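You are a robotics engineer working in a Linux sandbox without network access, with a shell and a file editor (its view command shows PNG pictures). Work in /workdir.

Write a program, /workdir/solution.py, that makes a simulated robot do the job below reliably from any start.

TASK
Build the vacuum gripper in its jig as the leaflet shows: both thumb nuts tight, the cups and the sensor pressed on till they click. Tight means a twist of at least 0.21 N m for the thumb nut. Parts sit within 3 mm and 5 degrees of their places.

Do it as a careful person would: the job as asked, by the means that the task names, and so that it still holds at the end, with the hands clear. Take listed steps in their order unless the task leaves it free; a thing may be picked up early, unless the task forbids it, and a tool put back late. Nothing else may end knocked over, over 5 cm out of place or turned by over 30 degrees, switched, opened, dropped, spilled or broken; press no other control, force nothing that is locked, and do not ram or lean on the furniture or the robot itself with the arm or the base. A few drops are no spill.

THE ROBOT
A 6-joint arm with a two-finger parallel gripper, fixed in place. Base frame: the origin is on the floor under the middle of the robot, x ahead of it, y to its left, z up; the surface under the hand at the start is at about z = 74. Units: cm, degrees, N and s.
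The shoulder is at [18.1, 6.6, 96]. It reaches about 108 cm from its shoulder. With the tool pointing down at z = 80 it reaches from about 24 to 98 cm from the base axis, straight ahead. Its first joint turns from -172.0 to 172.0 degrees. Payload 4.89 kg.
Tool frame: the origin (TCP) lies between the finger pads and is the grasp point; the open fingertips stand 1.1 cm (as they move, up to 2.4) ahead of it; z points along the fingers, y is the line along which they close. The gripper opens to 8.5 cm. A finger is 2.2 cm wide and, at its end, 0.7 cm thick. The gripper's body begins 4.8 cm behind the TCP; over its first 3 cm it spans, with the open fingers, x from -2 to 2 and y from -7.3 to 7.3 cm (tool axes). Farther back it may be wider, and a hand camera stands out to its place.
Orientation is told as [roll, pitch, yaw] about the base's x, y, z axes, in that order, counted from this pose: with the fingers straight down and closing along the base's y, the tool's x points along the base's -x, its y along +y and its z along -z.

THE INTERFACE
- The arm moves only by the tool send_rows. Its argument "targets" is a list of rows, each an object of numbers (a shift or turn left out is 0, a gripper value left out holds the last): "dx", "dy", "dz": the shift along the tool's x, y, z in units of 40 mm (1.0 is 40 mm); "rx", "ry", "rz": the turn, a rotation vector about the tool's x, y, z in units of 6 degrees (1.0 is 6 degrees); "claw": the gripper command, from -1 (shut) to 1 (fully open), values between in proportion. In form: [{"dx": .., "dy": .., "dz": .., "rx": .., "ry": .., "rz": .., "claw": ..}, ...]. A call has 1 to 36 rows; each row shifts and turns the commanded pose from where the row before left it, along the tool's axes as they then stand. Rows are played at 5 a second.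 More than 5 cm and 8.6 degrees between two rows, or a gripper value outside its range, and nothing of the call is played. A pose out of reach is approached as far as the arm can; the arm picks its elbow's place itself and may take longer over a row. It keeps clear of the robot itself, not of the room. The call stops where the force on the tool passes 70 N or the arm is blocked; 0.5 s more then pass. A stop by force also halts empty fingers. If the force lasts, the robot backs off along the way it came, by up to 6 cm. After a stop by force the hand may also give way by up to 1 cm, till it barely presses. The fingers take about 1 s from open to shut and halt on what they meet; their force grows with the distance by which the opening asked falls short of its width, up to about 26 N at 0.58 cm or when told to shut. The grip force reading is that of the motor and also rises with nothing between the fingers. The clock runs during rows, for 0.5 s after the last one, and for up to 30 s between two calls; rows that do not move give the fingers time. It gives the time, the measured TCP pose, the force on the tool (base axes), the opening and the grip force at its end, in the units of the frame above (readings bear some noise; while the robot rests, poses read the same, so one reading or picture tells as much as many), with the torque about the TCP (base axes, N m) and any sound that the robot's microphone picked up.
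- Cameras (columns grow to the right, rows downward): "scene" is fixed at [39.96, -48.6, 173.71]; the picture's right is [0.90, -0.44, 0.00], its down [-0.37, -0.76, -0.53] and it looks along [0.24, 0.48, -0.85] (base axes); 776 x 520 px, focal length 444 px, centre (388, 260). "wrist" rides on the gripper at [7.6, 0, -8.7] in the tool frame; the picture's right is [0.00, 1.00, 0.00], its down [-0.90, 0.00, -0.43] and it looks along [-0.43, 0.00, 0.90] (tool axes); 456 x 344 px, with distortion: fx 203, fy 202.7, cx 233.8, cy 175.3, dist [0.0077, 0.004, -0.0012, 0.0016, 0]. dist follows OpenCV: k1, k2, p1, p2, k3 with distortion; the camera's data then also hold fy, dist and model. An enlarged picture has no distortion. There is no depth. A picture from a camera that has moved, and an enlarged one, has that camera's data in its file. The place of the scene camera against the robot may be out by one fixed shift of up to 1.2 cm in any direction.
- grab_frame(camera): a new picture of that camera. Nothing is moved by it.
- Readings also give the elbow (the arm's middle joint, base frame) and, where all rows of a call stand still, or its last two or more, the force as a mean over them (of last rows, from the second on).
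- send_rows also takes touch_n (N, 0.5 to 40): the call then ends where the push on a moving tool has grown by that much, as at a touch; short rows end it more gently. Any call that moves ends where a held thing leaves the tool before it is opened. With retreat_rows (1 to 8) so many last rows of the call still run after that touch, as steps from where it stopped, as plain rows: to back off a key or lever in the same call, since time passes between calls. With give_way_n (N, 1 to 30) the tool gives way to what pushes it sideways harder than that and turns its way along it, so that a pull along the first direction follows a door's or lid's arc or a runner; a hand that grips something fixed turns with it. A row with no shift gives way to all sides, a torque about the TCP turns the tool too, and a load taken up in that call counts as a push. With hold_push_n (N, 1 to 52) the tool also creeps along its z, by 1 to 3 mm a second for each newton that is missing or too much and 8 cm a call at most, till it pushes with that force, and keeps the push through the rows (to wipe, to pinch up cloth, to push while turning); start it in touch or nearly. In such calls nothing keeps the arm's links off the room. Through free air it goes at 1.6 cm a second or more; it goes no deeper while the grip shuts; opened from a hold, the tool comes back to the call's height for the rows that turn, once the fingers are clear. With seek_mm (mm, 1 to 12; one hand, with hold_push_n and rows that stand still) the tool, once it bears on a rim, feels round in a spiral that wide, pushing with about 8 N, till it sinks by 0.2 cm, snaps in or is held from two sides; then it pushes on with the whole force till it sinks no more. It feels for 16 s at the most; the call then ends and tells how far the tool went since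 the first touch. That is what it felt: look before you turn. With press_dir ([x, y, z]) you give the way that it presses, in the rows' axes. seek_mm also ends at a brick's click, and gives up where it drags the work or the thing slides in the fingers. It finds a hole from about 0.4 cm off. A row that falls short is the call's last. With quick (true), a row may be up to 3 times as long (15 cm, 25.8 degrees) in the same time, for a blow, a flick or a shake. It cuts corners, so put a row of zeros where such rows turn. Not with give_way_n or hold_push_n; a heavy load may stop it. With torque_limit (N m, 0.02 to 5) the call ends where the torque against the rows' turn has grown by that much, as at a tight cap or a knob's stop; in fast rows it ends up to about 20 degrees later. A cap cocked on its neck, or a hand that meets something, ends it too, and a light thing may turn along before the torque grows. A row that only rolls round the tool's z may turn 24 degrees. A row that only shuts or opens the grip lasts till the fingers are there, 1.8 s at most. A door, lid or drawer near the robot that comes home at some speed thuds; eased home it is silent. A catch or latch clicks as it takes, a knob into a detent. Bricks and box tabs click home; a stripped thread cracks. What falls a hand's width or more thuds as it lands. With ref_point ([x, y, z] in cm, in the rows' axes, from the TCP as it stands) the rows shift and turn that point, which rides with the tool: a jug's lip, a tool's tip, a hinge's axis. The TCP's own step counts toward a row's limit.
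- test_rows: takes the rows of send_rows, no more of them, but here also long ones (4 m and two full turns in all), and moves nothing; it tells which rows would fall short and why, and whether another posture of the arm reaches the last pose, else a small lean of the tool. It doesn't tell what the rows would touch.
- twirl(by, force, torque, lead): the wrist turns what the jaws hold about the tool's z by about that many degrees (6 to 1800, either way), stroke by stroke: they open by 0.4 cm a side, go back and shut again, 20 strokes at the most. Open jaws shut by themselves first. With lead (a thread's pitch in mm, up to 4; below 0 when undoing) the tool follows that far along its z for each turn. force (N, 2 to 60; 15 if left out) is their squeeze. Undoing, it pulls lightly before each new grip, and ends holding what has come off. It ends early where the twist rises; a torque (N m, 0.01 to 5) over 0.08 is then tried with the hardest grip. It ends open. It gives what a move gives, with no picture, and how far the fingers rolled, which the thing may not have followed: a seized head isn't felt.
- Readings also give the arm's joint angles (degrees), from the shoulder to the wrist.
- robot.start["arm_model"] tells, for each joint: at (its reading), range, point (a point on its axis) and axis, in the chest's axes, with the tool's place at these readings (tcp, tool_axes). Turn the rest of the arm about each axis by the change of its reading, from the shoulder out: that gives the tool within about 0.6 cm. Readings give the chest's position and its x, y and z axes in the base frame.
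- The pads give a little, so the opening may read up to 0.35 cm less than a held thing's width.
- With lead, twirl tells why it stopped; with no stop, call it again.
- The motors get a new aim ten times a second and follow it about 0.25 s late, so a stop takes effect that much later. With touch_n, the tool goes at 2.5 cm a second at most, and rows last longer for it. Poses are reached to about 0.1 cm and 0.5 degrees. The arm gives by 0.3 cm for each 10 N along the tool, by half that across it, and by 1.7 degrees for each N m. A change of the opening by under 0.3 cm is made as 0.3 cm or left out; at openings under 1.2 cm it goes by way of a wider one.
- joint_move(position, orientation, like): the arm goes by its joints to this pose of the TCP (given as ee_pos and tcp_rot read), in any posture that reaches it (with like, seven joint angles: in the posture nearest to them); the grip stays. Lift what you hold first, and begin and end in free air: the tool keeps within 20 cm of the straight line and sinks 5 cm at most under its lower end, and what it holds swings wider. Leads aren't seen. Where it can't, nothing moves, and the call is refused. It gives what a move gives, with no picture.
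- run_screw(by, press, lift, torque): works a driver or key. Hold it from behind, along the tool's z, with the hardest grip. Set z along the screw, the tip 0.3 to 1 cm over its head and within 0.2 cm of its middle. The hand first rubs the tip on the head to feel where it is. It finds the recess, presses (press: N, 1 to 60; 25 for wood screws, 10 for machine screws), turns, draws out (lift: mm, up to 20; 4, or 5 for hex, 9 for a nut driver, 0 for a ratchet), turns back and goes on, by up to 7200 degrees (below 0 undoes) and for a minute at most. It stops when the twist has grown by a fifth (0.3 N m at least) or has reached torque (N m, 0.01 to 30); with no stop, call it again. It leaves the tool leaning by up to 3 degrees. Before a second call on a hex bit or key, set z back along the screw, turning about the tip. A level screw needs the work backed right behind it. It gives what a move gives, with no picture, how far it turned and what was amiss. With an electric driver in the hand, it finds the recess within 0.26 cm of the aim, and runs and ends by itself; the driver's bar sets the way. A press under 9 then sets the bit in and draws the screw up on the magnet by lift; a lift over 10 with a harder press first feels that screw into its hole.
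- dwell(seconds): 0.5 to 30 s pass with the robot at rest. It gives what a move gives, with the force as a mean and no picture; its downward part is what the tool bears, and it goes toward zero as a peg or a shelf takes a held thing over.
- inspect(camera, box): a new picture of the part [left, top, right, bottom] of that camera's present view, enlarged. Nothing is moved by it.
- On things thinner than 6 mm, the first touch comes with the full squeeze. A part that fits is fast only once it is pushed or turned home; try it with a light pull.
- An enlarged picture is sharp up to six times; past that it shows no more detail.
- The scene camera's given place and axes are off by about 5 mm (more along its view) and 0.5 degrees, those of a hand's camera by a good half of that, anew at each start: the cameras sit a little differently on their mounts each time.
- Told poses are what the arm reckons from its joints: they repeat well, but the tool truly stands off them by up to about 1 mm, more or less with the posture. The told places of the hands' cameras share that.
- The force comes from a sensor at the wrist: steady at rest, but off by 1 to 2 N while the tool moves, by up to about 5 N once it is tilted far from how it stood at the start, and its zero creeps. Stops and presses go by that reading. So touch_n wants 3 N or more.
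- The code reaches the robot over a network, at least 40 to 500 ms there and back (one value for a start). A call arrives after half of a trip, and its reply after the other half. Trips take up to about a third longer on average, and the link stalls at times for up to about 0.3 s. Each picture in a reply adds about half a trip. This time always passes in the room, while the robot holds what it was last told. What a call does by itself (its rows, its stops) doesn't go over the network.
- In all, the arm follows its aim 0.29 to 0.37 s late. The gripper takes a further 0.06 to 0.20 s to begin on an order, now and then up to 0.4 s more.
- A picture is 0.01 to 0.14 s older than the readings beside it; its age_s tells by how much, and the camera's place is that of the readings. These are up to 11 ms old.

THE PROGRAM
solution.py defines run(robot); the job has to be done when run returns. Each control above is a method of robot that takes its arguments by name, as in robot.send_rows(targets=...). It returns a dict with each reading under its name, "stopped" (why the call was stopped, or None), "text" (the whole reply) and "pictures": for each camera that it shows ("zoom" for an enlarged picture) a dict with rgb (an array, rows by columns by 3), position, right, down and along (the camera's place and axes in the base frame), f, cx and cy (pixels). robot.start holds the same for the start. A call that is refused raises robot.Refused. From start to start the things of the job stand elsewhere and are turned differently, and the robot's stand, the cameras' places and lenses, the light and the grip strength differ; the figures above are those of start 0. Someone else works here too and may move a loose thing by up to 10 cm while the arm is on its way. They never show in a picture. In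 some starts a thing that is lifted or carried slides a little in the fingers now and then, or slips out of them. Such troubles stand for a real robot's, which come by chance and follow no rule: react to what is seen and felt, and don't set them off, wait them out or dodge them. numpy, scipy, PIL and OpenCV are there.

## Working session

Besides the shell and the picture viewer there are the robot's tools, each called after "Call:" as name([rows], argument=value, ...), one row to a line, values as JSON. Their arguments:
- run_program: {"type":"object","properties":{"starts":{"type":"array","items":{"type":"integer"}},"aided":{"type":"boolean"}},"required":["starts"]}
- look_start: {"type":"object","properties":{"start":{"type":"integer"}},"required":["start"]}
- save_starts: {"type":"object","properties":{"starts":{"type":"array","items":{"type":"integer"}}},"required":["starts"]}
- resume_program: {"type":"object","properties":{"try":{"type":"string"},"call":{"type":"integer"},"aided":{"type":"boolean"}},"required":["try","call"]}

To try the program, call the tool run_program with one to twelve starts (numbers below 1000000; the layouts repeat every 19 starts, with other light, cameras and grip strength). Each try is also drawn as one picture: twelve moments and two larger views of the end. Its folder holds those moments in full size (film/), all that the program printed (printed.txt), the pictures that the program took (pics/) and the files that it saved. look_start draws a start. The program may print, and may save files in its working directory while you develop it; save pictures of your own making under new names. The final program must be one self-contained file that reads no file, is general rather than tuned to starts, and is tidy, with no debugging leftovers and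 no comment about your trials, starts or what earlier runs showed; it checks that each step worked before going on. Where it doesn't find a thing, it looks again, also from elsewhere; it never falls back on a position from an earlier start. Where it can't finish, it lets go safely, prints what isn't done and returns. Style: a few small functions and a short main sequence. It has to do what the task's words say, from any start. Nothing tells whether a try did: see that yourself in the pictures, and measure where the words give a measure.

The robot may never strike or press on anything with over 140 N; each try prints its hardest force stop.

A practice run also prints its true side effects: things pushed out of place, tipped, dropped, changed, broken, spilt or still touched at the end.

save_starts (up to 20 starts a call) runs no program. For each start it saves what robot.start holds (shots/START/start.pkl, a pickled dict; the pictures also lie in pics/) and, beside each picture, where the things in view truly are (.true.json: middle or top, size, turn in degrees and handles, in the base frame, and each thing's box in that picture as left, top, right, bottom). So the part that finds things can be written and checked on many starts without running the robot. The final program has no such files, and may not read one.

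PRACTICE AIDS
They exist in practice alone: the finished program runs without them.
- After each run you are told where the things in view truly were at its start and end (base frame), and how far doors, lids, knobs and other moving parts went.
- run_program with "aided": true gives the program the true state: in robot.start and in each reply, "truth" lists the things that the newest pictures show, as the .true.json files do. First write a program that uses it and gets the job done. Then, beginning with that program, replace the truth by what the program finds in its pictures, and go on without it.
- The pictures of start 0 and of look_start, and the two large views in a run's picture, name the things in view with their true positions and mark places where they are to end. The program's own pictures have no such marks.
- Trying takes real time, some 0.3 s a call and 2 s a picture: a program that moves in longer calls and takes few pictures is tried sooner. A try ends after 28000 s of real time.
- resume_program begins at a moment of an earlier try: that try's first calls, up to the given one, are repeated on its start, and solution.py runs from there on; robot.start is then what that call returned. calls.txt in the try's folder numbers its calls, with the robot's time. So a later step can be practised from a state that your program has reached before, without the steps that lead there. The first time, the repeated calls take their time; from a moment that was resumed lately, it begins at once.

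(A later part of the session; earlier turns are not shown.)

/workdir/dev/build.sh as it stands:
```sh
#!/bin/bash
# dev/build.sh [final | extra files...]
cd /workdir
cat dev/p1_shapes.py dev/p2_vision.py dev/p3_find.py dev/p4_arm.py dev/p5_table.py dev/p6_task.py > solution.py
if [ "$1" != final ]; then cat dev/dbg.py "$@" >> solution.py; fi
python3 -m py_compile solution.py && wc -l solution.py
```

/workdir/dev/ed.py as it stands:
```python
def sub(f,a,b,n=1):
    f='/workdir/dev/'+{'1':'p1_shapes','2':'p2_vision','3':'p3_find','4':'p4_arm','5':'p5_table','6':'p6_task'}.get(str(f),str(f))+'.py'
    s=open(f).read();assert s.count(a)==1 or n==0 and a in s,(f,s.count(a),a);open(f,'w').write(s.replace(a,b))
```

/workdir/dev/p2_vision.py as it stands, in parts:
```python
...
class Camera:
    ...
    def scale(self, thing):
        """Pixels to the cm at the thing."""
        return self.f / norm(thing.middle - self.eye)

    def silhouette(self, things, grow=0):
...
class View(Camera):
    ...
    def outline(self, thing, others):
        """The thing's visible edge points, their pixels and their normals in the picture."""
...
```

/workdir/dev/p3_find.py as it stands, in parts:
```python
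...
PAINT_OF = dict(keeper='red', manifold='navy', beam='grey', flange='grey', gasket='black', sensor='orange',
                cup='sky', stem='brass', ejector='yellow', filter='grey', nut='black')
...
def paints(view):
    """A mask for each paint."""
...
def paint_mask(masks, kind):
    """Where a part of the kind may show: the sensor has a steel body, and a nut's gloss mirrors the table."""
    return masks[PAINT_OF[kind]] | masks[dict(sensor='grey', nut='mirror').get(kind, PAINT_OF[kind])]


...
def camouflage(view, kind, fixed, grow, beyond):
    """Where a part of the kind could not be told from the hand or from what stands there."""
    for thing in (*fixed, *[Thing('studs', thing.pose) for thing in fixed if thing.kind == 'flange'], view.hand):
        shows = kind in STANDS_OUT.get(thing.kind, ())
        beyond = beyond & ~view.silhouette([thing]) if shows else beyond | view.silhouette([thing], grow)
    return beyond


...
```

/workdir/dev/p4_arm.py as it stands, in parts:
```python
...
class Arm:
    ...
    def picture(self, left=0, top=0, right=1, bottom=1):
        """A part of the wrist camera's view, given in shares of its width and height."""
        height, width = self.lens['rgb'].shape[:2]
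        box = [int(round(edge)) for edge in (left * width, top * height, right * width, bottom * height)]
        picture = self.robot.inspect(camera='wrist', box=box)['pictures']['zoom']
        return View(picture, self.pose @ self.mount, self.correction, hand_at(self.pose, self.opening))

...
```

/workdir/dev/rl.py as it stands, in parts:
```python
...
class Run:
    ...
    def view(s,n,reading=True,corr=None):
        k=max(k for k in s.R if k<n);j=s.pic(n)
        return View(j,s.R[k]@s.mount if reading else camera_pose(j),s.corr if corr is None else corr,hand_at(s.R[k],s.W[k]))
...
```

```bash
cd /workdir && cat dev/p5_table.py
```

```text
# ---------------------------------------------------------------- the table: what is where, and ways through it

Grip = namedtuple('Grip', 'width tips')  # tips: how far above the part's foot the fingertips come
GRIPS = dict(flange=Grip(4.8, 1.2), gasket=Grip(4.8, -.5), manifold=Grip(4.8, .8), ejector=Grip(1.2, 2.05),
             filter=Grip(1.2, 2.05), beam=Grip(3.6, .15), stem=Grip(1.2, 1.5), keeper=Grip(2.8, -.3),
             nut=Grip(2.8, .3), cup=Grip(2.7, .9), sensor=Grip(1.8, 1.2))
Grasp = namedtuple('Grasp', 'score pose width opening final')  # final: the part can be built in with this grip
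APPROACH = 3.2


def grasp_options(part):
    """Ways to take a part as (cost, the hand's turn, the point between the fingertips, width, final).

    A part that lies or stands on its head is taken aslant, so that it can be turned by a right angle.
    Ways that cost 1 or more only serve to move the part to a better place."""
    (width, tips), slant, size = GRIPS[part.kind], tilt(part.pose), part.shape.size
    if is_round(part.kind) and 40 < slant < 140:
        toward_top = turn(z=heading(part.pose @ turn(y=-90)))
        for pitch, flip in itertools.product((45, 40, 50, 0, 20, -20, -45), (0, 180)):
            point = apply(part.pose, [0, 0, max(size[2] / 2 + .2, 1.2)]) if pitch > 30 else part.middle
            rotation = toward_top @ turn(y=pitch) @ turn(z=flip) @ DOWN
            yield (0 if pitch > 30 else 1), rotation, point + rotation[:3, 2] * .6, width, False
        for pitch, flip, aside in itertools.product((0, 20, -20, 45, -45), (0, 180), (0, -.8, .8)):
            rotation = toward_top @ turn(z=90) @ turn(y=pitch) @ turn(z=flip) @ DOWN
            yield 1.3 + abs(aside) / 4, rotation, part.middle + apply(rotation, [aside, 0, .6]), size[2], False
        return
    yaws = range(-120, 121, 15) if is_round(part.kind) else heading(part.pose) + np.array([0, 180])
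    pitches = (-45, 45, 0, -20, 20) if slant >= 140 else (0, -12, 12, -20, 20, -28, 28, -35, 35, -45, 45)
    places = (0, -2.5, 2.5, -5, 5) if is_long(part.kind) else (0,)
    for yaw, pitch, lean, along in itertools.product(yaws, pitches, (0, 4, 8), places):
        rotation, point = turn(z=yaw) @ turn(y=pitch) @ DOWN, apply(part.pose, [along, 0, tips])
        if slant > 6:
            point = apply(part.pose, [along, 0, size[2] / 2]) + rotation[:3, 2] * (1.2 if slant < 140 else .5)
        final = slant < 2.5 and not pitch and not lean
        cost = 0 if final or slant >= 140 and abs(pitch) == 45 else 1 + abs(pitch) / 60
        yield cost + abs(wrap(yaw)) / 900 + abs(along) / 15 + lean / 16, outward(lean, point) @ rotation, point, width, final


def gripped(part, pose):
    """The part in the tool frame once the pads have centred it and laid it flat between them."""
    load = Thing(part.kind, inv(pose) @ part.pose)
    if is_round(part.kind):
        axis = load.pose[:3, 2]
        spin = np.cross(axis, axis * [1, 0, 1])
    else:
        side = load.pose[:3, 1] * np.sign(load.pose[1, 1])
        spin = np.cross(side, [0, 1, 0]) * [side[1] > .97, 0, 1]
    nudge(load, np.r_[0, 0, 0, np.degrees(spin)])
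    nudge(load, np.r_[0, -load.middle[1], 0, 0, 0, 0])
    return load


class Table:
    """The fixtures, the parts that are built in and those that lie loose, and the arm among them."""

    def __init__(self, arm):
        self.arm, self.level, self.jig = arm, 74.0, None
        self.fixtures, self.loose, self.failed_grasps = [], [], []
        self.done, self.stack = 0, np.eye(4)  # how many steps are done, and the pose of what they have built

    def seat(self, step):
        """The pose that the step's part has when it is home."""
        return self.stack @ shift(step.x, 0, step.z)

    @property
    def fixed(self):
        return self.fixtures + [Thing(step.kind, self.seat(step)) for step in STEPS[:self.done]]

    def others(self, skip=None):
        return self.fixed + [part for part in self.loose if part is not skip]

    def room(self, pose, opening, skip=None):
        """The least gap that the hand, its load and the wrist would have, up to 2 cm; skip is a part to be taken."""
        things, load = self.others(skip), self.arm.load
        bodies = [hand_at(pose, opening)] + ([Thing(load.kind, pose @ load.pose)] if load and not skip else [])
        joints = wrist_joints(pose)
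        return min(*(clearance(body, things) for body in bodies), joints[:, 2].min() - self.level - 7,
                   *(thing.nearest(joints, 8.5) - 6.5 for thing in things))

    def is_clear(self, path, opening, growth):
        """Whether a path keeps its distance; near its ends it may be as tight as they are."""
        poses = [pose for a, b in zip(path, path[1:]) for pose in between(a, b, 1.5)]
        gone = np.r_[0, np.cumsum([norm((a - b)[:3, 3]) for a, b in zip(poses, poses[1:])])]
        first, last = self.room(path[0], opening), self.room(path[-1], opening)
        needed = np.minimum(first + (gone - 4).clip(0) * growth, last + (gone[-1] - gone - 4).clip(0) * growth) - .15
        return all(self.room(pose, opening) > min(gap, 1.8) for pose, gap in zip(poses[::-1], needed[::-1]))

    def ways(self, start, goal, lowest):
        """Paths: straight, over a bridge of growing height, and those that first back out along the fingers."""
        if min(start[2, 3], goal[2, 3]) > self.level + 9 or norm((start - goal)[:2, 3]) < 5:
            yield [start, goal]
        for out, back in ((0, 0), (6, 0), (0, 6), (6, 6)):
            a, b = start @ shift(z=-out), goal @ shift(z=-back)
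            if (not out or in_reach(a)) and (not back or in_reach(b)):
                for z in np.arange(max(a[2, 3], b[2, 3], self.level + lowest), self.level + 42, 2):
                    yield [start, a, raised(a, z), raised(b, z), b, goal]

    def travel(self, goal, opening=None, lowest=9):
        """Goes to a pose by the lowest way that is clear."""
        for growth, path in itertools.product((.33, .05), self.ways(self.arm.pose, goal, lowest)):
            if self.is_clear(path, opening or self.arm.opening, growth):
                return self.arm.move(*[b for a, b in zip(path, path[1:]) if not np.allclose(a, b)], opening=opening)
        raise Setback('there is no clear way')

    def back_off(self, height):
        """Raises the hand, straight up or back along its fingers, whichever is clearly freer."""
        arm = self.arm
        goals = raised(arm.pose, arm.pose[2, 3] + height), arm.pose @ shift(z=height / arm.pose[2, 2])
        up, back = (np.mean([min(self.room(pose, arm.opening), .5) for pose in between(arm.pose, goal, .7)]) for goal in goals)
        arm.move(goals[bool(back > up + .05 and in_reach(goals[1]))], step=1.2)

    def carry(self, goal):
        """Brings the load low over the table to the jig's side, and from there up and across to the goal."""
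        arm = self.arm
        x, y, _ = apply(inv(self.stack), arm.held.middle)
        end = inv(self.stack) @ goal @ arm.load.pose
        stops = [end[0, 3]] if abs(y) > 8 else [np.copysign(19, x), end[0, 3]] if abs(x) > 16 else []
        for stop in stops:
            for z in range(2, int(end[2, 3]), 2):
                pose = self.stack @ shift(*(np.array([stop, np.copysign(11, y), z]) - end[:3, 3])) @ end @ inv(arm.load.pose)
                if in_reach(pose) and self.room(pose, arm.opening) > 1.8:
                    self.travel(pose, lowest=0)
                    break
        self.travel(goal, lowest=0)

    def face(self, target, distance, yaw=0, sight=15, pitch=0, opening=None):
        """Brings the wrist camera to about that distance from the target."""
        for back, lean, spin in itertools.product((0, 5, 12, 20), range(0, 45, 4), (yaw, bearing(target))):
            rotation = outward(lean, target) @ turn(z=spin) @ DOWN @ turn(y=pitch)
            eye = target - (distance + back) * (rotation @ turn(y=-sight))[:3, 2]
            pose = shift(*(eye - apply(rotation, self.arm.mount[:3, 3]))) @ rotation
            if in_reach(pose, 80) and self.room(pose, opening or self.arm.opening) > 1.9:
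                return self.travel(pose, opening)
        raise Setback('there is no place to look from')

    # ---- looking

    def locate_jig(self):
        self.arm.move(raised(self.arm.pose, self.level + 36), opening=WIDE)
        for x, y in ((72, 0), (66, -25), (66, 25), (85, 0), (55, 0)):
            self.face(np.array([x, y, self.level]), 48, sight=10)
            view = self.arm.picture()
            self.jig = find_jig(view, self.level)
            if self.jig:
                self.fixtures = [self.jig, Thing('racks', self.jig.pose), Thing('rests', self.jig.pose)]
                self.fixtures.append(find_leaflet([view], self.jig))
                return
        raise Defeat('the jig is not in sight')

    def survey(self, aside=0, distance=38):
        """Looks over the whole table; returns the pictures."""
        views = []
        for ahead, way in ((-16, 1), (13, -1)):
            for left in (-39, -13, 14, 41)[::way]:
                self.face(self.jig.pose[:3, 3] + [ahead + aside / 2, left + aside, 0], distance, sight=8, opening=WIDE)
                views.append(self.arm.picture(.18, 0, .84, .66))
        if not self.done:
            self.fixtures[-1] = find_leaflet(views[4:], self.jig)
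        for view in views:
            self.update(view)

    def calibrate(self):
        """Finds how the camera sits on the hand, and the jig's exact pose, from several sides."""
        arm, views = self.arm, []
        nest = apply(self.jig.pose, [[x, y, 2] for x in (-8, 8) for y in (-5, 5)])
        for yaw, distance, pitch in ((-90, 22, 0), (-60, 30, 15), (0, 24, -20), (90, 24, 20), (90, 32, 0), (90, 21, -10)):
            self.face(nest.mean(0), distance, yaw, 20, pitch)
            views.append(arm.look(nest, 2))
        arm.correction = fit_camera(views, self.jig, self.loose, arm.correction)
        if support(views, self.jig, self.loose) < .6:
            raise Defeat('the jig cannot be measured')
        rise, self.level, self.stack = self.jig.pose[2, 3] - self.level, self.jig.pose[2, 3], self.jig.pose
        for thing in self.loose:
            thing.pose = shift(z=rise) @ thing.pose
        for thing in self.fixtures[1:3]:
            thing.pose = self.jig.pose

    def update(self, view):
        still = [part for part in self.loose if not is_gone(view, part)]
        self.loose = merge(still, detect(view, self.level, self.fixed, {step.kind for step in STEPS[self.done:]}))

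    def scan(self, spot, distance=30, yaw=0, pitch=0):
        """Looks at a place and what is round it."""
        self.face(spot, distance, yaw, 10, pitch, WIDE)
        self.update(self.arm.picture(.15, 0, .87, .72))

    def scan_jig(self):
        """Looks on the jig and under what stands in it, from the front and from the back."""
        for pitch, x in itertools.product((30, -25), (-8, 8)):
            self.scan(apply(self.jig.pose, [x, 0, 2]), 26, 0, pitch)

    def examine(self, part, yaw=0):
        """Looks at a loose part from close by; returns it as it is found there, or None, and the picture."""
        self.face(part.middle, 21 + part.shape.size[0] / 2.5, yaw)
        view = self.arm.look(part.corners, 4)
        self.loose.remove(part)
        self.update(view)
        for other in self.loose:
            if other.kind == part.kind and norm(other.middle - part.middle) < 2 + part.shape.size[0] / 8:
                return other, view
        self.scan(part.middle, 30, yaw - np.copysign(60, yaw))
        return None, view

    def sight_stack(self, view, count, spread, *hiding):
        """Fits the pose of the first so many parts, which have some play in the jig."""
        if count:
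            stack = Thing('stack', self.stack, stack_shape(count))
            fit([view], stack, [spread, spread, .001, .001, .001, 5 * spread], [self.jig, *hiding], .15 + 1.6 * spread)
            self.stack = stack.pose

    # ---- taking and putting down

    def clear_fingertips(self, pose, width, opening, part):
        """The grasp's pose, raised a little if the fingertips would meet the table or what the part lies on; or None."""
        lift = max(0, self.level + .1 - hand_at(pose, width).wires[:, 2].min())
        while in_reach(shift(z=lift + 2) @ pose) and in_reach(shift(z=lift) @ pose):
            gap = min(self.room(shift(z=lift) @ pose, at, part) for at in (width, opening))
            if gap > .12:
                return shift(z=lift) @ pose
            lift += max(.14 - gap, .1)
            if lift > .7:
                break

    def plan_grasp(self, part, yaw=None, least=-9):
        """The grasp with the most room and the best view for its cost, or None."""
        best, options = None, sorted(grasp_options(part), key=lambda option: option[0])
        for (cost, rotation, point, width, final), (play, penalty) in itertools.product(options, ((1.3, 0), (.7, .35))):
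            if 1.2 - cost - penalty <= least:
                continue
            pose = self.clear_fingertips(shift(*point) @ rotation @ shift(z=-finger_tip(width)), width, width + play, part)
            if pose is None:
                continue
            way = [pose @ shift(z=-back) for back in (0, APPROACH / 2, APPROACH)]
            gap, eye = min(self.room(at, width + play, part) for at in way), apply(way[-1], self.arm.mount[:3, 3])
            cost += .5 * any(thing.nearest(line(eye, part.middle, .4)[:-3], .4) < .4 for thing in self.others(part))
            cost += .7 * sum(norm((pose - old)[:3, 3]) < 1.5 and norm(rotvec(inv(old) @ pose)) < 25 for old in self.failed_grasps)
            cost += 0 if yaw is None else min(abs(lean_and_yaw(pose)[3] - yaw) / 60, .2)
            score = min(gap, 1.2) - cost - penalty
            if gap > .12 and score > least and in_reach(way[-1]) and clearance(hand_at(pose, width + play), [part]) > .1:
                best, least = Grasp(score, pose, width, width + play, final), score
        return best

    def measure(self, views, part):
        """Fits a loose part to pictures from two sides; False if it does not fit them."""
        others, sight = self.others(part), views[0].eye - part.middle
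        lying, propped = 40 < tilt(part.pose) < 140, part.wires[:, 2].min() > self.level + .15
        slant = 8 if lying or is_long(part.kind) else 3 * propped + .01
        spread = [.5, .5, .6 if propped or slant > 1 else .02, slant, slant, 3]
        lengthwise = shifts(part.pose[:3, 0], np.linspace(-2.1, 2.1, 8)) if is_long(part.kind) else []
        share = fit_again(views, part, lengthwise, spread, others, .5)
        if share < .65 and not is_gone(views[1], part):
            pitches = np.outer((0, -8, 8, -16, 16) if is_long(part.kind) else (0,), np.r_[0, 0, 0, part.pose[:3, 1]])
            lifts = shifts(sight / sight[2], np.arange(self.level - part.wires[:, 2].min(), 4, 1.2))
            fit_again(views, part, [lift + pitch for lift in lifts for pitch in pitches], [.5, .5, .6, 8, 8, 5], others, .5)
            fit_again(views, part, lengthwise, spread, others, .3)
        if part.kind in ('ejector', 'filter') and is_upside_down(views[1], part):
            part.pose = part.pose @ shift(z=part.shape.size[2]) @ turn(x=180)
        hidden = len(views[1].outline(part, others)[0]) < 25
        return hidden or support(views[1:], part, others) > .4 and not is_gone(views[1], part)

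    def approach(self, part, yaw=None):
        """Brings the open fingers over a loose part; returns the grasp, which counts as failed till it has held."""
        grasp = self.plan_grasp(part, yaw)
        if not grasp:
            raise Setback(f'there is no room to take the {part.kind}')
        self.failed_grasps.append(grasp.pose)
        self.travel(grasp.pose @ shift(z=-APPROACH), grasp.opening)
        return grasp

    def take(self, part, view):
        """Grips a loose part that the view shows, and lifts it; True if it can be built in with this grip."""
        arm = self.arm
        self.approach(part)
        if not self.measure([view, arm.look(part.corners, 1)], part):
            self.loose.remove(part)
            raise Setback(f'the {part.kind} is not where it was')
        grasp = self.approach(part, lean_and_yaw(self.failed_grasps.pop())[3])
        arm.move(grasp.pose, step=1, touch_n=6)
        if norm((arm.pose - grasp.pose)[:3, 3]) > .4:
            raise Setback(f'the fingers met something at the {part.kind}')
        arm.grip(0)
        self.loose.remove(part)
        if abs(arm.opening - grasp.width) > .5:
            arm.grip(grasp.opening)
            raise Setback(f'the fingers missed the {part.kind}')
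        self.failed_grasps.pop()
        arm.load = gripped(part, arm.pose)
        rolls = [[0, 0, 0, roll, 0, 0] for roll in (-30, -15, 15, 30) if tilt(part.pose) > 6 and is_long(part.kind)]
        self.sight_load(arm.look(arm.held.corners, .5), rolls, [.08, .04, .03, .3, .3, .3] * np.array(1 if grasp.final else 4))
        self.back_off(2)
        return grasp.final

    def sight_load(self, view, moves, spread):
        """Fits the load's pose in the fingers; returns how well it fits."""
        held = self.arm.held
        share = fit_again([view], held, moves, spread, self.fixed, .2, self.arm.pose)
        self.arm.load.pose = inv(self.arm.pose) @ held.pose
        return share

    def follow_slide(self, view):
        """Finds the load again if it has slid along the fingers; returns how well it fits."""
        return self.sight_load(view, shifts([0, 0, 1], (.25, .5, .75, 1)), [.05, .03, .12, .2, .6, .2])

    def is_leaning(self, part):
        """Whether it is the thin keeper with one long edge on the table; the fingers would tip it up."""
        return part.kind == 'keeper' and abs(part.pose[2, 1]) > .2 and part.middle[2] < self.level + 1.9

    def lay_flat(self, strip):
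        """Pushes a leaning strip over with shut fingers."""
        side = strip.pose[:3, 2] * [1, 1, 0] / norm(strip.pose[:2, 2])
        ways = (side, -side) if abs(strip.pose[2, 1]) > .95 else (side,)
        for lean, along, way, yaw in itertools.product((0, 8, 16), (0, -2, 2), ways, (0, 180)):
            point = np.r_[apply(strip.pose, [along, 0, .3])[:2], max(strip.corners[:, 2].max() - 1.3, self.level + .75)]
            pose = shift(*point) @ outward(lean, point) @ turn(z=heading(strip.pose) + yaw) @ DOWN @ shift(z=-finger_tip(0))
            start, end = shift(*-3.4 * way) @ pose, shift(*.5 * way) @ pose
            if all(in_reach(at, 80) and self.room(at, 0, strip) > .15 for at in (start, pose, end)):
                self.travel(shift(z=APPROACH) @ start, .1)
                self.arm.move(start, end, step=.5, touch_n=8)
                return self.arm.rise(APPROACH)
        raise Setback(f'there is no room to lay the {strip.kind} flat')

    def plan_rest(self):
        """Where the hand has to go to put its load on free table, nearer to upright if it can be, and easy to take."""
        held, pose, width = self.arm.held, self.arm.pose, self.arm.opening
        axis = np.cross(held.pose[:3, 2], [0, 0, 1])
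        upright = turn(*axis / max(norm(axis), 1e-9) * tilt(held.pose))
        over = [turn(*pose[:3, 1] * angle) for angle in (-90, 90)] if tilt(held.pose) > 140 else []
        spots = [self.jig.pose[:3, 3] + [x, y, 0] for x in (-13, -18, -23) for y in range(-40, 41, 4)]
        spots.sort(key=lambda spot: norm(spot - held.middle) + 3 * max(0, norm((spot - SHOULDER)[:2]) - 72))
        for space, righting, spot in itertools.product((2.0, 1.2, .7), (upright, *over, np.eye(4)), spots):
            rotation = shift(*-(righting @ held.pose)[:3, 3]) @ righting @ held.pose
            for spin in (0, 45, -45, 90, -90, 135, -135, 180):
                part = resting(held.kind, turn(z=spin) @ rotation, spot)
                goal = part.pose @ inv(self.arm.load.pose)
                drop = self.level + .05 - hand_at(goal, width).wires[:, 2].min()
                if drop > (.35 if is_round(held.kind) and righting is upright else .7) or tilt(goal @ DOWN) > 56:
                    break
                if (part.corners[:, 0].min() > self.jig.pose[0, 3] - 28 and in_reach(goal, 78)
                        and clearance(part, self.others(), 4) > 1.7 * space and self.room(goal, width + 1.2) > space - .1
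                        and (space < 1 or not is_round(held.kind) or self.plan_grasp(part, least=.5))):
                    return shift(z=max(drop, 0)) @ goal
        raise Setback(f'there is no room to put the {held.kind} down')

    def put_down(self):
        """Leaves the load on free table and draws the hand back."""
        arm, goal = self.arm, self.plan_rest()
        self.travel(shift(z=2) @ goal)
        arm.move(shift(z=-.15) @ goal, step=.3, touch_n=4)
        part = arm.held
        arm.relax()
        arm.release()
        self.loose.append(part)
        part.merit = 1.7
        arm.move(arm.pose @ shift(z=-APPROACH), step=1.5)
```

```bash
cd /workdir && cat dev/p6_task.py; cat dev/dbg.py dev/drop.py
```

```text
# ---------------------------------------------------------------- the job

PRESS, TWIST = 26, .3  # N on a cup or the sensor; N m on a nut
PITCH, THREAD = 1.25, .8  # the studs' pitch in mm; how far above its seat a nut takes the thread


def wanted(table, kind):
    """The best seen loose parts of the kind, and whether they are as many as are still needed."""
    needed = sum(step.kind == kind for step in STEPS[table.done:])
    parts = sorted((part for part in table.loose if part.kind == kind), key=lambda part: -part.merit)[:needed]
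    return parts, len(parts) == needed


def check_doubtful(table):
    for part in sorted(table.loose, key=lambda part: part.merit)[:6]:
        if part in table.loose and (part.merit < 1.6 or part not in wanted(table, part.kind)[0]):
            table.examine(part)


def find(table, kind):
    """A loose part of the kind and a close picture of it; searches first while any such part is missing."""
    searches = [lambda: check_doubtful(table), lambda: table.survey(7, 34), table.scan_jig,
                lambda: table.survey(-7, 42), lambda: table.survey(0, 28)]
    for _ in range(15):
        parts, complete = wanted(table, kind)
        if searches and not complete:
            searches.pop(0)()
        elif parts:
            plans = [(part, table.plan_grasp(part)) for part in parts]
            part, grasp = max(plans, key=lambda plan: plan[1].score + 3 * (plan[0].middle[2] > table.level + 3) if plan[1] else -99)
            part, view = table.examine(part, lean_and_yaw(grasp.pose)[3] if grasp else 0)
            if part:
                return part, view
    raise Defeat(f'no {kind} is to be found')


def make_room(table, part):
    """Moves aside a loose neighbour that keeps the fingers from a part."""
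    for other in sorted(table.loose, key=lambda other: clearance(part, [other], 8)):
        if other is not part and clearance(part, [other], 8) < 5 and table.plan_grasp(other):
            other, view = table.examine(other)
            if other:
                table.take(other, view)
                table.put_down()
            return
    raise Setback(f'there is no room to take the {part.kind}')


def fetch(table, kind):
    """Ends with a part of the kind in a grip that it can be built in with."""
    for _ in range(6):
        part, view = find(table, kind)
        if table.is_leaning(part):
            table.lay_flat(part)
        elif not table.plan_grasp(part):
            make_room(table, part)
        elif table.take(part, view):
            return
        else:
            table.put_down()
    raise Setback(f'the {kind} cannot be got into a good grip')


def line_up(table, step):
    """Holds the load just over its place, after a look at both."""
    arm, load = table.arm, table.arm.load
    over = table.seat(step) @ shift(z=step.entry + 2)
    if is_round(load.kind):
        load.pose = load.pose @ turn(z=-heading(DOWN @ load.pose))
    flips = [load.pose @ turn(z=angle) for angle in (0, 180)]
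    load.pose = min(flips, key=lambda pose: abs(lean_and_yaw(over @ inv(pose))[3] - lean_and_yaw(arm.pose)[3] - 10))
    table.carry(over @ inv(load.pose))
    view = arm.look(np.vstack([arm.held.corners, arm.held.corners - [0, 0, 2.5]]), .5)
    if table.follow_slide(view) < .35 or tilt(DOWN @ load.pose) > 8:
        raise Setback(f'the {load.kind} has slid in the fingers')
    table.sight_stack(view, table.done, .06, arm.held)
    arm.settle(table.seat(step) @ shift(z=step.entry + .35) @ inv(load.pose))


def height(table, step):
    """How far the load is above its seat."""
    return (inv(table.seat(step)) @ table.arm.held.pose)[2, 3]


def lower(table, step):
    """Lowers the load as far as the fingers can go with it, feeling for the hole where it meets a rim."""
    arm = table.arm
    overhang = finger_tip(arm.opening) - arm.load.pose[2, 3]
    end = THREAD if step.kind == 'nut' else (overhang + .3) * (overhang > -.05)
    for _ in range(3):
        arm.rise(end - .15 - height(table, step), step=.3, touch_n=7)
        stuck = height(table, step)
        if stuck > end + .22:
            arm.play([{}] * 3, hold_push_n=9)
        if height(table, step) > max(end + .7, stuck - .3):
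            arm.play([{}] * 4, hold_push_n=10, seek_mm=3)
        arm.relax()
        if height(table, step) < end + .7:
            return
        if height(table, step) > stuck - .15:
            break
    raise Setback(f'the {step.kind} does not go in')


def push_till_click(arm, **options):
    arm.sounds.clear()
    arm.play([{}] * 8, hold_push_n=PRESS, **options)
    arm.relax()
    return any('snap' in sound or 'click' in sound for sound in arm.sounds)


def press_home(table, step):
    """Presses the load on till it clicks, and lets go."""
    arm = table.arm
    arm.rise(.2 - height(table, step), step=.3, touch_n=5)
    on_rim = height(table, step) > step.entry - .12
    load, arm.load = arm.load, None
    if not (on_rim and push_till_click(arm, seek_mm=2) or push_till_click(arm)):
        arm.load = load
        table.sight_load(arm.look(arm.held.corners, 1), shifts([0, 0, -1], (.25, .5, .75, 1)), [.05, .03, .12, .2, .6, .2])
        if height(table, step) < step.entry + .15:
            arm.release()
        raise Setback(f'the {step.kind} did not click')
    arm.release()


def hand_over(table, point, opening):
    """The upright hand's pose, its fingers across the jig, with its fingertips at the point."""
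    return shift(*point) @ turn(z=np.copysign(1, lean_and_yaw(table.arm.pose)[3]) * 90 + heading(table.stack) - 90) \
        @ DOWN @ shift(z=-finger_tip(opening))


def press_top(table, part):
    """Presses with shut fingers on a part that sits loosely on its place; True if it clicks."""
    arm, top = table.arm, hand_over(table, apply(part.pose, [0, 0, part.shape.size[2]]), 0)
    table.travel(shift(z=1) @ top, .1)
    arm.settle(shift(z=.5) @ top)
    clicked = push_till_click(arm)
    arm.rise(3, step=1.5)
    return clicked


def screw_down(table, nut):
    """Turns a nut that sits on its stud till it is tight; True if it has run down the whole thread."""
    arm, grip = table.arm, hand_over(table, apply(nut.pose, [0, 0, GRIPS['nut'].tips]), 2.8)
    if arm.pose[2, 3] > grip[2, 3] + 1:
        table.travel(shift(z=2.5) @ grip, 4)
    arm.settle(grip)
    turned = 0
    for _ in range(6):
        reply = arm.read(arm.robot.twirl(by=1800, force=20, torque=TWIST, lead=PITCH))
        turned += reply.get('fingers rolled', 0)
        if 'torque asked for' in reply['text']:
            arm.rise(4, step=1.5)
            return turned > 1700
    raise Setback('the nut does not get tight')


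def look_at_seat(table, step, yaw):
    """A close picture of the step's place, by which the stack's pose is brought up to date."""
    table.face(apply(table.seat(step), [0, 0, 1]), 17 + SHAPES[step.kind].size[2], yaw, 26)
    view = table.arm.look(Thing(step.kind, table.seat(step)).corners, 3 if is_round(step.kind) else 1)
    table.sight_stack(view, table.done + 1, .15)
    return view


def is_home(table, step, part):
    return bool(part) and abs((inv(table.seat(step)) @ part.pose)[2, 3]) < .35 and tilt(part.pose) < 3


def seen_at_seat(table, step, expected=False):
    """The step's part as it is seen on or over its seat, or None. One picture does if it shows it home as expected."""
    views, lifts = [], shifts([0, 0, 1], np.arange(.4, step.entry + .4, .4))
    for yaw in np.array([1, -1]) * np.copysign(90, lean_and_yaw(table.arm.pose)[3]):
        views.append(look_at_seat(table, step, yaw))
        part = Thing(step.kind, table.seat(step))
        share = fit_again(views, part, lifts, [.04, .04, .3, .5, .5, .3], table.fixed, .25)
        if min(shows_paint(view, part, table.fixed) for view in views) < .4:
            share = 0
        if expected and share > .7 and is_home(table, step, part):
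            break
    return part if share > .58 else None


def build_in(table, step):
    """Brings the load home and lets go."""
    arm, felt_home = table.arm, False
    line_up(table, step)
    if step.kind in ('cup', 'sensor'):
        press_home(table, step)
        felt_home = True
    else:
        lower(table, step)
        foot = np.r_[arm.held.pose[:2, 3], table.seat(step)[2, 3] + THREAD]
        arm.release()
    if step.kind == 'nut':
        felt_home = screw_down(table, Thing('nut', shift(*foot)))
    else:
        arm.rise(4, step=1.5)
    if not (is_home(table, step, seen_at_seat(table, step, True)) or felt_home):
        raise Setback(f'the {step.kind} is not home')


def finish_in_place(table, step):
    """Fastens the step's part if it has come to rest on its place; True if it is home. Else it counts as loose."""
    part, fasten = seen_at_seat(table, step), dict(nut=screw_down, cup=press_top, sensor=press_top).get(step.kind)
    if part:
        table.loose = [other for other in table.loose if part.distance(other.middle) > 0]
    if part and fasten:
        if fasten(table, part):
            return True
        part = seen_at_seat(table, step)
    if part and not is_home(table, step, part):
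        if step.kind == 'nut':
            raise Setback('the nut is tight before it is down')
        part.merit = 2
        table.loose = merge(table.loose, [part])
    return is_home(table, step, part)


def recover(table):
    """Gets the hand into free air, empty, and takes a new look at what was under it."""
    arm = table.arm
    spot = np.r_[arm.pose[:2, 3], table.level]
    if not arm.load and .3 < arm.opening < 5:
        arm.release()
    if arm.pose[2, 3] < table.level + 16:
        table.back_off(5)
    arm.move(raised(arm.pose, max(arm.pose[2, 3] + 1, table.level + 16)), step=1.5)
    if arm.load:
        table.follow_slide(arm.look(arm.held.corners, 1))
        table.put_down()
    else:
        table.scan(spot)


def do(table, step):
    for attempt in range(10):
        try:
            if attempt:
                recover(table)
                if finish_in_place(table, step):
                    return
            fetch(table, step.kind)
            return build_in(table, step)
        except Setback as setback:
            print(f'Trying again: {setback}.')
    raise Defeat(f'the {step.kind} could not be built in')


def square_up(table):
    """Turns the gripper back in line by its outer cup if it has been pushed askew; the jig leaves it some play."""
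    arm, cup = table.arm, STEPS[-2]
    for _ in range(2):
        twist = heading(inv(table.jig.pose) @ table.stack)
        if abs(twist) > .8:
            table.stack = table.stack @ turn(z=-twist)
            grip = hand_over(table, apply(table.seat(cup), [0, 0, GRIPS['cup'].tips]), 2.8)
            table.travel(shift(z=2.5) @ grip, 4.6)
            arm.settle(grip)
            arm.grip(2.5)
            arm.release()
            arm.rise(4, step=1.5)
            look_at_seat(table, cup, lean_and_yaw(arm.pose)[3])


def withdraw(table):
    """Puts down what is still held and takes the hand clear."""
    arm = table.arm
    with contextlib.suppress(Setback):
        if arm.load:
            recover(table)
    with contextlib.suppress(Setback):
        if arm.load:
            arm.rise(table.level - arm.held.corners[:, 2].min(), step=.4, touch_n=4)
            arm.release()
    with contextlib.suppress(Setback):
        arm.move(raised(arm.pose, table.level + 30))


def run(robot):
    table = Table(Arm(robot))
    try:
        table.locate_jig()
        table.survey()
        table.calibrate()
        for step in STEPS:
            do(table, step)
            table.done += 1
        square_up(table)
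        print('The gripper is built.')
    except (Setback, Defeat, robot.Refused) as trouble:
        print(f'Stopped: {trouble}. Not built in:', ', '.join(step.kind for step in STEPS[table.done:]))
    withdraw(table)


# ======== DEV ONLY
import time,os,pickle,traceback,warnings;warnings.simplefilter('ignore')
np.set_printoptions(precision=2,suppress=True,linewidth=200)
LOG=open('log.txt','w');NP=[0];DEPTH=[0];T0=time.time();ARM=[None]
def log(*a): print(' '*DEPTH[0]+' '.join(map(str,a)),file=LOG,flush=True)
def ps(T): return '(%.2f %.2f %.2f|%.1f %.1f %.1f)'%(*T[:3,3],*Rotation.from_matrix(T[:3,:3]).as_euler('xyz',degrees=True))
def sh(x):
    if isinstance(x,Thing): return '%s%s m%.2f'%(x.kind,ps(x.pose),x.merit)
    if isinstance(x,Grasp): return 'G%s o%.1f %s s%.2f'%(ps(x.pose@DOWN),x.opening,x.final,x.score)
    if isinstance(x,Step): return '%s@%s'%(x.kind,x.x)
    if isinstance(x,np.ndarray): return ps(x) if x.shape==(4,4) else str(x) if x.size<7 else ''
    if isinstance(x,(list,tuple)): return ' '.join(sh(y) for y in x)
    if isinstance(x,float): return '%.2f'%x
    return str(x) if isinstance(x,(str,int,bool,np.bool_,type(None))) else ''
def draw(view,things,tag):
    im=cv2.resize(((view.image[:,:,::-1].clip(0,255)/255.)**.8*255).astype(np.uint8),None,fx=1.5,fy=1.5,interpolation=cv2.INTER_CUBIC)
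    for k,(t,o) in enumerate(things):
        U=view.outline(t,o)[1]
        for u in U: cv2.circle(im,tuple(np.round(((u+.5)*1.5-.5)*8).astype(int).tolist()),8,[(0,0,255),(255,0,255),(0,255,255)][k%3],-1,cv2.LINE_AA,3)
        if len(things)>1 and len(U): cv2.putText(im,'%s %.2f'%(t.kind,t.merit),tuple((U.min(0)*1.5).astype(int).tolist()),0,.45,(0,255,255))
    NP[0]+=1;cv2.imwrite('d%03d_%s.jpg'%(NP[0],tag),im);return 'd%03d'%NP[0]
def trace(owner,name,quiet=False):
    f=getattr(owner,name) if owner else globals()[name]
    def g(*a,**k):
        if not quiet: log('>',name,sh(a),'t%.0f r%.0f'%(ARM[0].time,time.time()-T0))
        DEPTH[0]+=1
        try: r=f(*a,**k)
        except Exception as e:
            DEPTH[0]-=1
            if not getattr(e,'seen',0): log('!!',name,repr(e));e.seen=1
            raise
        DEPTH[0]-=1
        if r is not None: log('<',name,sh(r))
        return r
    setattr(owner,name,g) if owner else globals().__setitem__(name,g)
SKIP=('time','ee_pos','tcp_rot','contact_force','wrist_torque','width','gripper_force','joint angles','elbow','chest position','chest axes','mean force')
_read=Arm.read;NC=[-1]
def read(self,o):
    ARM[0]=self;self.time=o['time'];r=_read(self,o);NC[0]+=1
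    ex=[l.replace('the force on the tool changed by as much as was asked','TOUCH').split('; the commanded')[0] for l in o['text'].split('\n') if l and l.split(':')[0] not in SKIP and not l.startswith('joints allow')]
    log('.',NC[0],ps(self.pose@DOWN),'F%s w%.2f t%.1f'%(self.force,self.opening,o['time']),ex or '');return r
Arm.read=read
_pic=Arm.picture
def picture(self,*a): NC[0]+=1;return _pic(self,*a)
Arm.picture=picture
def wrapfit(name):
    f=globals()[name]
    def g(views,thing,*a,**k):
        old=thing.pose;r=f(views,thing,*a,**k)
        import sys
        who=sys._getframe(1).f_code.co_name
        if who not in('identify','<lambda>','find_jig','fit_again'):
            a=a[name=='fit_again':];others=a[1] if len(a)>1 else ();axes=a[3] if len(a)>3 else np.eye(4)
            d=inv(axes)[:3,:3]@(thing.middle-apply(old,thing.shape.middle));q=inv(axes)[:3,:3]@rotvec(thing.pose@inv(old))
            log('fit',who,thing.kind,'%.2f'%r,'d',d,q.round(1),ps(thing.pose),draw(views[-1],[(thing,others)],who+'_'+thing.kind))
        return r
    globals()[name]=g
wrapfit('fit');wrapfit('fit_again')
QUIET=[0]
_upd=Table.update
def update(self,view):
    old=list(self.loose);_upd(self,view);new=[p for p in self.loose if p not in old]
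    log('update',draw(view,[(p,[]) for p in new],'update'),'+',sh(new),'-',sh([p for p in old if p not in self.loose and not any(q.kind==p.kind and norm(q.middle-p.middle)<.6 for q in new)]))
Table.update=update
for n in('survey','calibrate','examine','take','put_down','scan_jig','lay_flat'): trace(Table,n)
for n in('plan_grasp','plan_rest'): trace(Table,n,True)
for n in('do','line_up','lower','press_home','screw_down','seen_at_seat','finish_in_place','press_top','square_up','recover'): trace(None,n)
trace(None,'height',True);trace(None,'shows_paint',True);trace(None,'is_upside_down',True);trace(None,'make_room')
_cal=Table.calibrate
def calibrate(self):
    _cal(self);log('corr',ps(self.arm.correction),'jig',ps(self.jig.pose),'leaflet',ps(self.fixtures[-1].pose));[log(sh(p)) for p in self.loose]
Table.calibrate=calibrate
_do=do
def do(table,step):
    pickle.dump(dict(call=NC[0],corr=table.arm.correction,mount=table.arm.mount,level=table.level,stack=table.stack,done=table.done,**{k:[(t.kind,t.pose,t.merit) for t in getattr(table,k)] for k in('fixtures','loose')}),open('state%02d.pkl'%table.done,'wb'))
    return _do(table,step)

# ======== DEV ONLY: practice drops
import random
DROP=dict(phase=None,now=None,kinds=KINDS,left=0)
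RNG=[None];TRUTH=[[]]
NAMES=dict(flange='flange',gasket='gasket',manifold='manifold',ejector='ejector',filter='filter',beam='beam',stem='stem',keeper='keeper',nut='nut',cup='suction cup',sensor='sensor')
_play=Arm.play
def play(self,rows,**o):
    if self.load and DROP['left'] and DROP['phase']==DROP['now'] and any(any(k!='claw' for k in r) for r in rows):
        if DROP['skip']>0: DROP['skip']-=1;return _play(self,rows,**o)
        k=RNG[0].randrange(min(len(rows),30));rows=[dict(r) for r in rows[:k+2]];rows[k].update(claw(self.opening+1.5))
        kind=self.load.kind;self.load=None;DROP['left']-=1
        self.read(self.robot.send_rows(targets=rows+[{}]));log('DROPPED',kind,DROP['phase'],'row',k,ps(self.pose@DOWN))
        self.grip(0);DROP['kind']=kind;choose();raise Setback('test drop')
    return _play(self,rows,**o)
Arm.play=play
def choose():
    DROP['phase']=RNG[0].choice(['carry','carry','carry','settle']);DROP['skip']=RNG[0].choice([0,1,1]) if DROP['phase']=='carry' else 0
def phase(owner,name):
    f=getattr(owner,name)
    def g(*a,**k):
        DROP['now']=name
        try: return f(*a,**k)
        finally: DROP['now']=None
    setattr(owner,name,g)
phase(Table,'carry');phase(Arm,'settle')
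_do2=do
def do(table,step):
    if not RNG[0]:
        RNG[0]=random.Random(SEED+int(table.jig.pose[0,3]*1000))
        insp=table.arm.robot.inspect
        class R:
            def __init__(s,r): s.r=r
            def __getattr__(s,n): return getattr(s.r,n)
            def inspect(s,**k):
                o=s.r.inspect(**k);TRUTH[0]=o.get('truth') or [];return o
        table.arm.robot=R(table.arm.robot)
    if table.done>=STOP: raise Defeat('test over')
    DROP['left']=TIMES*(step.kind in DROP['kinds']);DROP['kind']=None;choose()
    try: _do2(table,step);log('RESULT ok',sh(step),DROP['left'])
    except Defeat as e:
        log('RESULT FAILED',sh(step),e)
        if not is_round(step.kind): raise
        withdraw(table)
_upd2=Table.update
def update(self,view):
    _upd2(self,view)
    if DROP.get('kind'):
        t=[(x['centre'],x['tilt'],x['yaw']) for x in TRUTH[0] if NAMES[DROP['kind']] in x['name']]
        if t: log('truth',DROP['kind'],t)
Table.update=update
if QUICK_NUT:
    _sd=screw_down
    def screw_down(table,nut):
        r=table.arm.robot
        class Q:
            def __getattr__(s,n): return getattr(r,n)
            def twirl(s,**k):
                o=dict(r.twirl(**dict(k,by=400)));log('keys',[k for k in o if k not in SKIP]);o['text']+='\ntorque asked for';o['fingers rolled']=2000;return o
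        table.arm.robot=Q()
        try: return _sd(table,nut)
        finally: table.arm.robot=r
```

```bash
cd /workdir && cat tmp/t_seat.py; cat dev/rl.py; cat dev/ed.py; cat dev/sum.sh dev/story.sh; cat tmp/cfg.py; ls runs
```

```text
import sys; sys.path.insert(0,'/workdir/dev')
from rl import *
import glob,collections
S=collections.defaultdict(list)
for d in sorted(glob.glob('/workdir/runs/01[23]_*')):
    r=Run(os.path.basename(d)); L=r.lines; k=-1
    for i,l in enumerate(L):
        if l.startswith('> do'): k+=1
        if 'fit look_at_seat' in l and 'shows_paint' in L[i+1] and float(L[i+1].split()[-1])>.3:
            g=lambda x: list(map(float,re.search(r'\((\S+) (\S+) (\S+)\|(\S+) (\S+) (\S+)\)',x).groups()))
            x,y,z,_,_,a=g(L[i-1]); stack=shift(x,y,z)@turn(z=a); step=STEPS[k]; v=g(l)
            fixed=r.st['fixtures']+[Thing(s.kind,stack@shift(s.x,0,s.z)) for s in STEPS[:k]]
            view=r.view(r.D[int(l[-3:])]); part=Thing(step.kind,shift(*v[:3])@turn(z=v[5])@turn(y=v[4])@turn(x=v[3]))
            S[step.kind].append((round(shows_paint(view,part,fixed),2),float(L[i+1].split()[-1]),os.path.basename(d).replace('start','')+l[-4:]))
for k in S: print(k,len(S[k]),' '.join('%.2f/%.2f%s'%(a,b,':'+c if a<.55 else '') for a,b,c in sorted(S[k])[:8]))
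"""offline access to a run: Run(dir).view(call) etc."""
import re,json,sys,os,pickle,glob,numpy as np
exec(''.join(open(f).read() for f in sorted(glob.glob('/workdir/dev/p[1-9]_*.py'))))
np.set_printoptions(precision=2,suppress=True,linewidth=200)
def ps(T): return '(%.2f %.2f %.2f|%.1f %.1f %.1f)'%(*T[:3,3],*Rotation.from_matrix(T[:3,:3]).as_euler('xyz',degrees=True))
import warnings;warnings.simplefilter('ignore')
class Run:
    def __init__(s,name):
        s.d=d='/workdir/runs/%s/'%name;s.R={};s.W={};s.lines=open(d+'log.txt').read().split('\n');s.D={};last=0
        for l in s.lines:
            m=re.match(r'\s*\. (\d+) \((\S+) (\S+) (\S+)\|(\S+) (\S+) (\S+)\).* w([\d.]+) t',l)
            if m:
                v=list(map(float,m.groups()[1:]));last=int(m[1]);s.R[last]=shift(*v[:3])@turn(z=v[5])@turn(y=v[4])@turn(x=v[3])@DOWN;s.W[last]=v[6]
            for k in re.findall(r' d(\d\d\d)\b',l): s.D[int(k)]=last+1
        s.P=dict(zip([int(l.split()[0]) for l in open(d+'calls.txt') if 'inspect' in l],sorted(glob.glob(d+'pics/*_zoom.json'),key=lambda f:int(os.path.basename(f).split('_')[0]))))
        s.st=s.state(0);s.mount,s.corr,s.level=s.st['mount'],s.st['corr'],s.st['level']
    def state(s,k):
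        st=pickle.load(open(s.d+'state%02d.pkl'%k,'rb'))
        for n in('fixtures','built','loose'):
            L=[]
            for kind,pose,merit in st.get(n,()): t=Thing(kind,pose);t.merit=merit;L.append(t)
            st[n]=L
        return st
    def pic(s,n):
        j=json.load(open(s.P[n]));j['rgb']=cv2.imread(s.P[n][:-4]+'png')[:,:,::-1];return j
    def view(s,n,reading=True,corr=None):
        k=max(k for k in s.R if k<n);j=s.pic(n)
        return View(j,s.R[k]@s.mount if reading else camera_pose(j),s.corr if corr is None else corr,hand_at(s.R[k],s.W[k]))
def draw(view,things,scale=1.5):
    im=cv2.resize(((view.image[:,:,::-1].clip(0,255)/255.)**.8*255).astype(np.uint8),None,fx=scale,fy=scale,interpolation=cv2.INTER_CUBIC)
    for k,(t,o) in enumerate(things):
        U=view.outline(t,o)[1]
        for u in U: cv2.circle(im,tuple(np.round(((u+.5)*scale-.5)*8).astype(int).tolist()),8,[(0,0,255),(255,0,255),(0,255,255)][k%3],-1,cv2.LINE_AA,3)
    return im
def sub(f,a,b,n=1):
    f='/workdir/dev/'+{'1':'p1_shapes','2':'p2_vision','3':'p3_find','4':'p4_arm','5':'p5_table','6':'p6_task'}.get(str(f),str(f))+'.py'
    s=open(f).read();assert s.count(a)==1 or n==0 and a in s,(f,s.count(a),a);open(f,'w').write(s.replace(a,b))
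#!/bin/bash
# dev/sum.sh 012 -> setbacks with context
for d in /workdir/runs/$1_*; do echo "== $(basename $d) $(grep -c 'since the first touch' $d/log.txt) seeks; $(grep '^> do' $d/log.txt | tail -1)"; grep -n -B${2:-1} -E '!!|< is_home False' $d/log.txt | cut -c1-${3:-170} | head -${4:-24}; done
#!/bin/bash
# dev/story.sh run from to : compact story of takes
sed -n "$2,$3p" /workdir/runs/$1/log.txt | grep -E "< examine|fit measure|fit sight_load|< take|plan_rest|!!|is_upside_down True|DROPPED|truth|> (survey|scan_jig|make_room|lay_flat|press_top|screw_down)|< finish" | awk '
/truth/{ if (nt++<0) next; sub(/ *truth [a-z]* /,"T "); print substr($0,1,TW); next }
{sub(/^ */,""); gsub(/fit /,""); gsub(/ d \[[^]]*\] \[[^]]*\]/,""); gsub(/Setback/,""); printf "%s; ", $0} /plan_rest|!!|take True/{print ""}' TW=${4:-0} | grep -v '^$' | sed 's/-0\.0/0/g; s/ 0\.0/ 0/g; s/|0\.0/|0/g; s/< examine /E /g; s/measure [a-z]*/M/g; s/sight_load [a-z]*/L/g; s/< plan_rest/R/g; s/< take //g; s/< is_upside_down True/UPS/g' | tr -d '\r'
KINDS=('ejector','filter','stem','nut','cup','sensor');SEED=1;STOP=19;TIMES=1;QUICK_NUT=True
002_start0
003_start0
004_start1
005_start1
006_start10
007_start10
008_start1
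009_start0
009_start11
009_start17
009_start7
010_start1
010_start10
010_start12
010_start13
010_start18
010_start2
010_start3
010_start4
010_start5
010_start6
010_start8
010_start9
011_start1
011_start10
011_start2
011_start3
012_start19
012_start26
012_start30
012_start36
013_start19
013_start26
013_start30
013_start5
```

```bash
cd /workdir && cat > tmp/e5.py <<'EOF'
import sys; sys.path.insert(0,'/workdir/dev')
from ed import sub
sub(3,'''    """How well the part's paint fills its top and sides in the picture, and ends at its outline."""''','''    """How well the part's paint fills its top and sides in the picture."""''')
sub(3,'''    masks, grow = paints(view), int(.2 * view.scale(part)) + 1
    border = view.silhouette([part], 3 * grow) & ~camouflage(view, part.kind, others, grow, view.silhouette([part], grow))
    spill = masks[PAINT_OF[part.kind]][border & ~view.silhouette([part], grow)]
    return paint_mask(masks, part.kind)[rows, columns].sum() / (len(points) + 1) - 3 * spill.sum() / (len(spill) + 50)
''','''    return paint_mask(paints(view), part.kind)[rows, columns].sum() / (len(points) + 1)
''')
sub(6,'return part if share > .58 else None','return part if share > .65 else None')
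EOF
python3 tmp/e5.py && dev/build.sh && grep -h -A1 'fit seen_at_seat' runs/01[23]_*/log.txt | grep 'fit seen' | awk '{print $3,$4}' | sort | awk '{a[$1]=a[$1]" "$2} END{for(k in a)print k":"a[k]}'
```

```text
1523 solution.py
```

```bash
cd /workdir && grep -h 'fit .*seen_at_seat\|fit is_home\|fit seen' runs/01[23]_*/log.txt | head -3; grep -h -B3 '< seen_at_seat' runs/013_start19/log.txt | head -20; grep -h 'keys' runs/013_*/log.txt | head -2; cat runs/012_start36/printed.txt; ls runs/012_start36 | head -20; grep -n -A8 'screw_down' runs/012_start36/log.txt | cut -c1-260 | head -30
```

```text
  fit sight_stack stack 0.85 d [0.01 0.06 0.  ] [-0.  -0.  -0.1] (71.96 2.08 73.95|-0.0 -0.0 89.8) d016
  fit look_at_seat flange 0.86 d [ 0.    0.01 -0.  ] [-0.2 -0.  -0. ] (71.97 2.07 74.95|-0.0 0.2 89.8) d017
  < shows_paint 0.96
 < seen_at_seat flange(71.97 2.07 74.95|-0.0 0.2 89.8) m0.00
--
  fit sight_stack stack 0.83 d [-0.06  0.03 -0.  ] [-0.  -0.   0.2] (71.90 2.07 73.95|-0.0 -0.0 89.9) d024
  fit look_at_seat gasket 0.82 d [ 0.01  0.01 -0.06] [-0.1 -0.1  0.1] (71.92 2.08 77.29|-0.1 0.1 90.0) d025
  < shows_paint 1.00
 < seen_at_seat gasket(71.92 2.08 77.29|-0.1 0.1 90.0) m0.00
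--
  fit sight_stack stack 0.76 d [ 0.03  0.   -0.  ] [-0.  -0.   0.1] (71.95 2.09 73.95|-0.0 -0.0 90.0) d031
  fit look_at_seat manifold 0.84 d [-0.    0.04 -0.11] [-0.2  0.  -0.1] (71.95 2.12 77.54|0.0 0.2 89.9) d032
  < shows_paint 0.95
 < seen_at_seat manifold(71.95 2.12 77.54|0.0 0.2 89.9) m0.00
--
  fit sight_stack stack 0.82 d [-0.02  0.04 -0.  ] [ 0.  -0.   0.5] (71.97 2.12 73.95|-0.0 -0.0 89.8) d046
  fit look_at_seat ejector 0.88 d [ 0.02 -0.    0.07] [0. 0. 0.] (71.98 0.42 78.32|0.0 -0.0 89.8) d047
  < shows_paint 0.90
 < seen_at_seat ejector(71.98 0.42 78.32|0.0 -0.0 89.8) m0.00
--
  keys ['stopped', 'text', 'fingers rolled', 'strokes', 'truth', 'pictures']
  keys ['stopped', 'text', 'fingers rolled', 'strokes', 'truth', 'pictures']
Trying again: the gasket slipped.
Trying again: the gasket slipped.
Trying again: the filter slipped.
Trying again: the cup has slid in the fingers.
Trying again: the cup has slid in the fingers.
The gripper is built.
calls.txt
d001_update.jpg
d002_update.jpg
d003_update.jpg
d004_update.jpg
d005_update.jpg
d006_update.jpg
d007_update.jpg
d008_update.jpg
d009_update.jpg
d010_measure_flange.jpg
d011_sight_load_flange.jpg
d012_sight_load_flange.jpg
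d013_sight_stack_stack.jpg
d014_look_at_seat_flange.jpg
d015_update.jpg
d016_measure_gasket.jpg
d017_sight_load_gasket.jpg
d018_sight_load_gasket.jpg
d019_sight_stack_stack.jpg
627: > screw_down  t487 r554
628-  . 330 (77.09 3.60 85.58|0.2 -0.1 90.2) F[1.  0.1 1. ] w3.89 t488.1 
629-  . 331 (77.13 3.70 85.56|0.2 -0.1 90.2) F[1.1 0.6 1.2] w3.89 t489.1 
630-  . 332 (77.01 3.78 85.58|0.1 -0.1 90.2) F[1.3 1.1 0.8] w3.89 t489.9 
631-  . 333 (77.13 3.71 85.57|-0.5 0.2 90.2) F[1.  0.6 0.8] w3.89 t490.8 
632-  . 334 (76.99 3.64 85.30|0.2 -0.1 -159.4) F[0.2 0.8 0.9] w4.00 t558.9 ['fingers rolled: 1150.0', 'strokes: 7']
633-  . 335 (77.00 3.63 85.05|-0.6 0.4 -158.7) F[-0.2  0.1  1.4] w3.89 t622.4 ['fingers rolled: 900.0', 'strokes: 6']
634-  . 336 (77.08 3.62 85.04|0.2 0.8 -84.4) F[ 0.  -0.4  0.5] w3.89 t649.4 ['fingers rolled: 142.0', 'strokes: 3', 'stopped: the twist at the wrist rose to the torque asked for']
635- . 337 (77.06 3.63 89.06|0.2 0.8 -84.4) F[0.  0.4 0.2] w3.89 t650.7 
--
672: > screw_down  t674 r914
673-  . 356 (76.98 10.43 85.53|0.5 -0.3 90.7) F[0.5 0.3 0.7] w3.79 t675.5 
674-  . 357 (76.98 10.42 85.63|-0.1 -0.0 90.7) F[0.6 0.4 0.5] w3.79 t676.4 
675-  . 358 (76.94 10.54 85.66|-0.1 -0.0 90.7) F[0.6 0.3 0.8] w3.79 t677.3 
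676-  . 359 (77.05 10.52 85.39|0.8 -0.6 -148.7) F[0.  0.5 0.7] w3.89 t743.9 ['fingers rolled: 1140.0', 'strokes: 7']
677-  . 360 (77.07 10.45 85.22|0.1 -0.4 -148.5) F[0.3 0.1 1. ] w3.89 t808.0 ['fingers rolled: 900.0', 'strokes: 6']
678-  . 361 (77.08 10.45 85.25|-0.3 -0.1 -78.9) F[0.1 0.6 0.1] w3.89 t835.0 ['fingers rolled: 142.0', 'strokes: 3', 'stopped: the twist at the wrist rose to the torque asked for']
679- . 362 (77.02 10.46 89.21|-0.3 -0.1 -78.9) F[0.7 0.3 0. ] w3.89 t836.2 
680- > is_home  nut@3.4 t836 r1165
```

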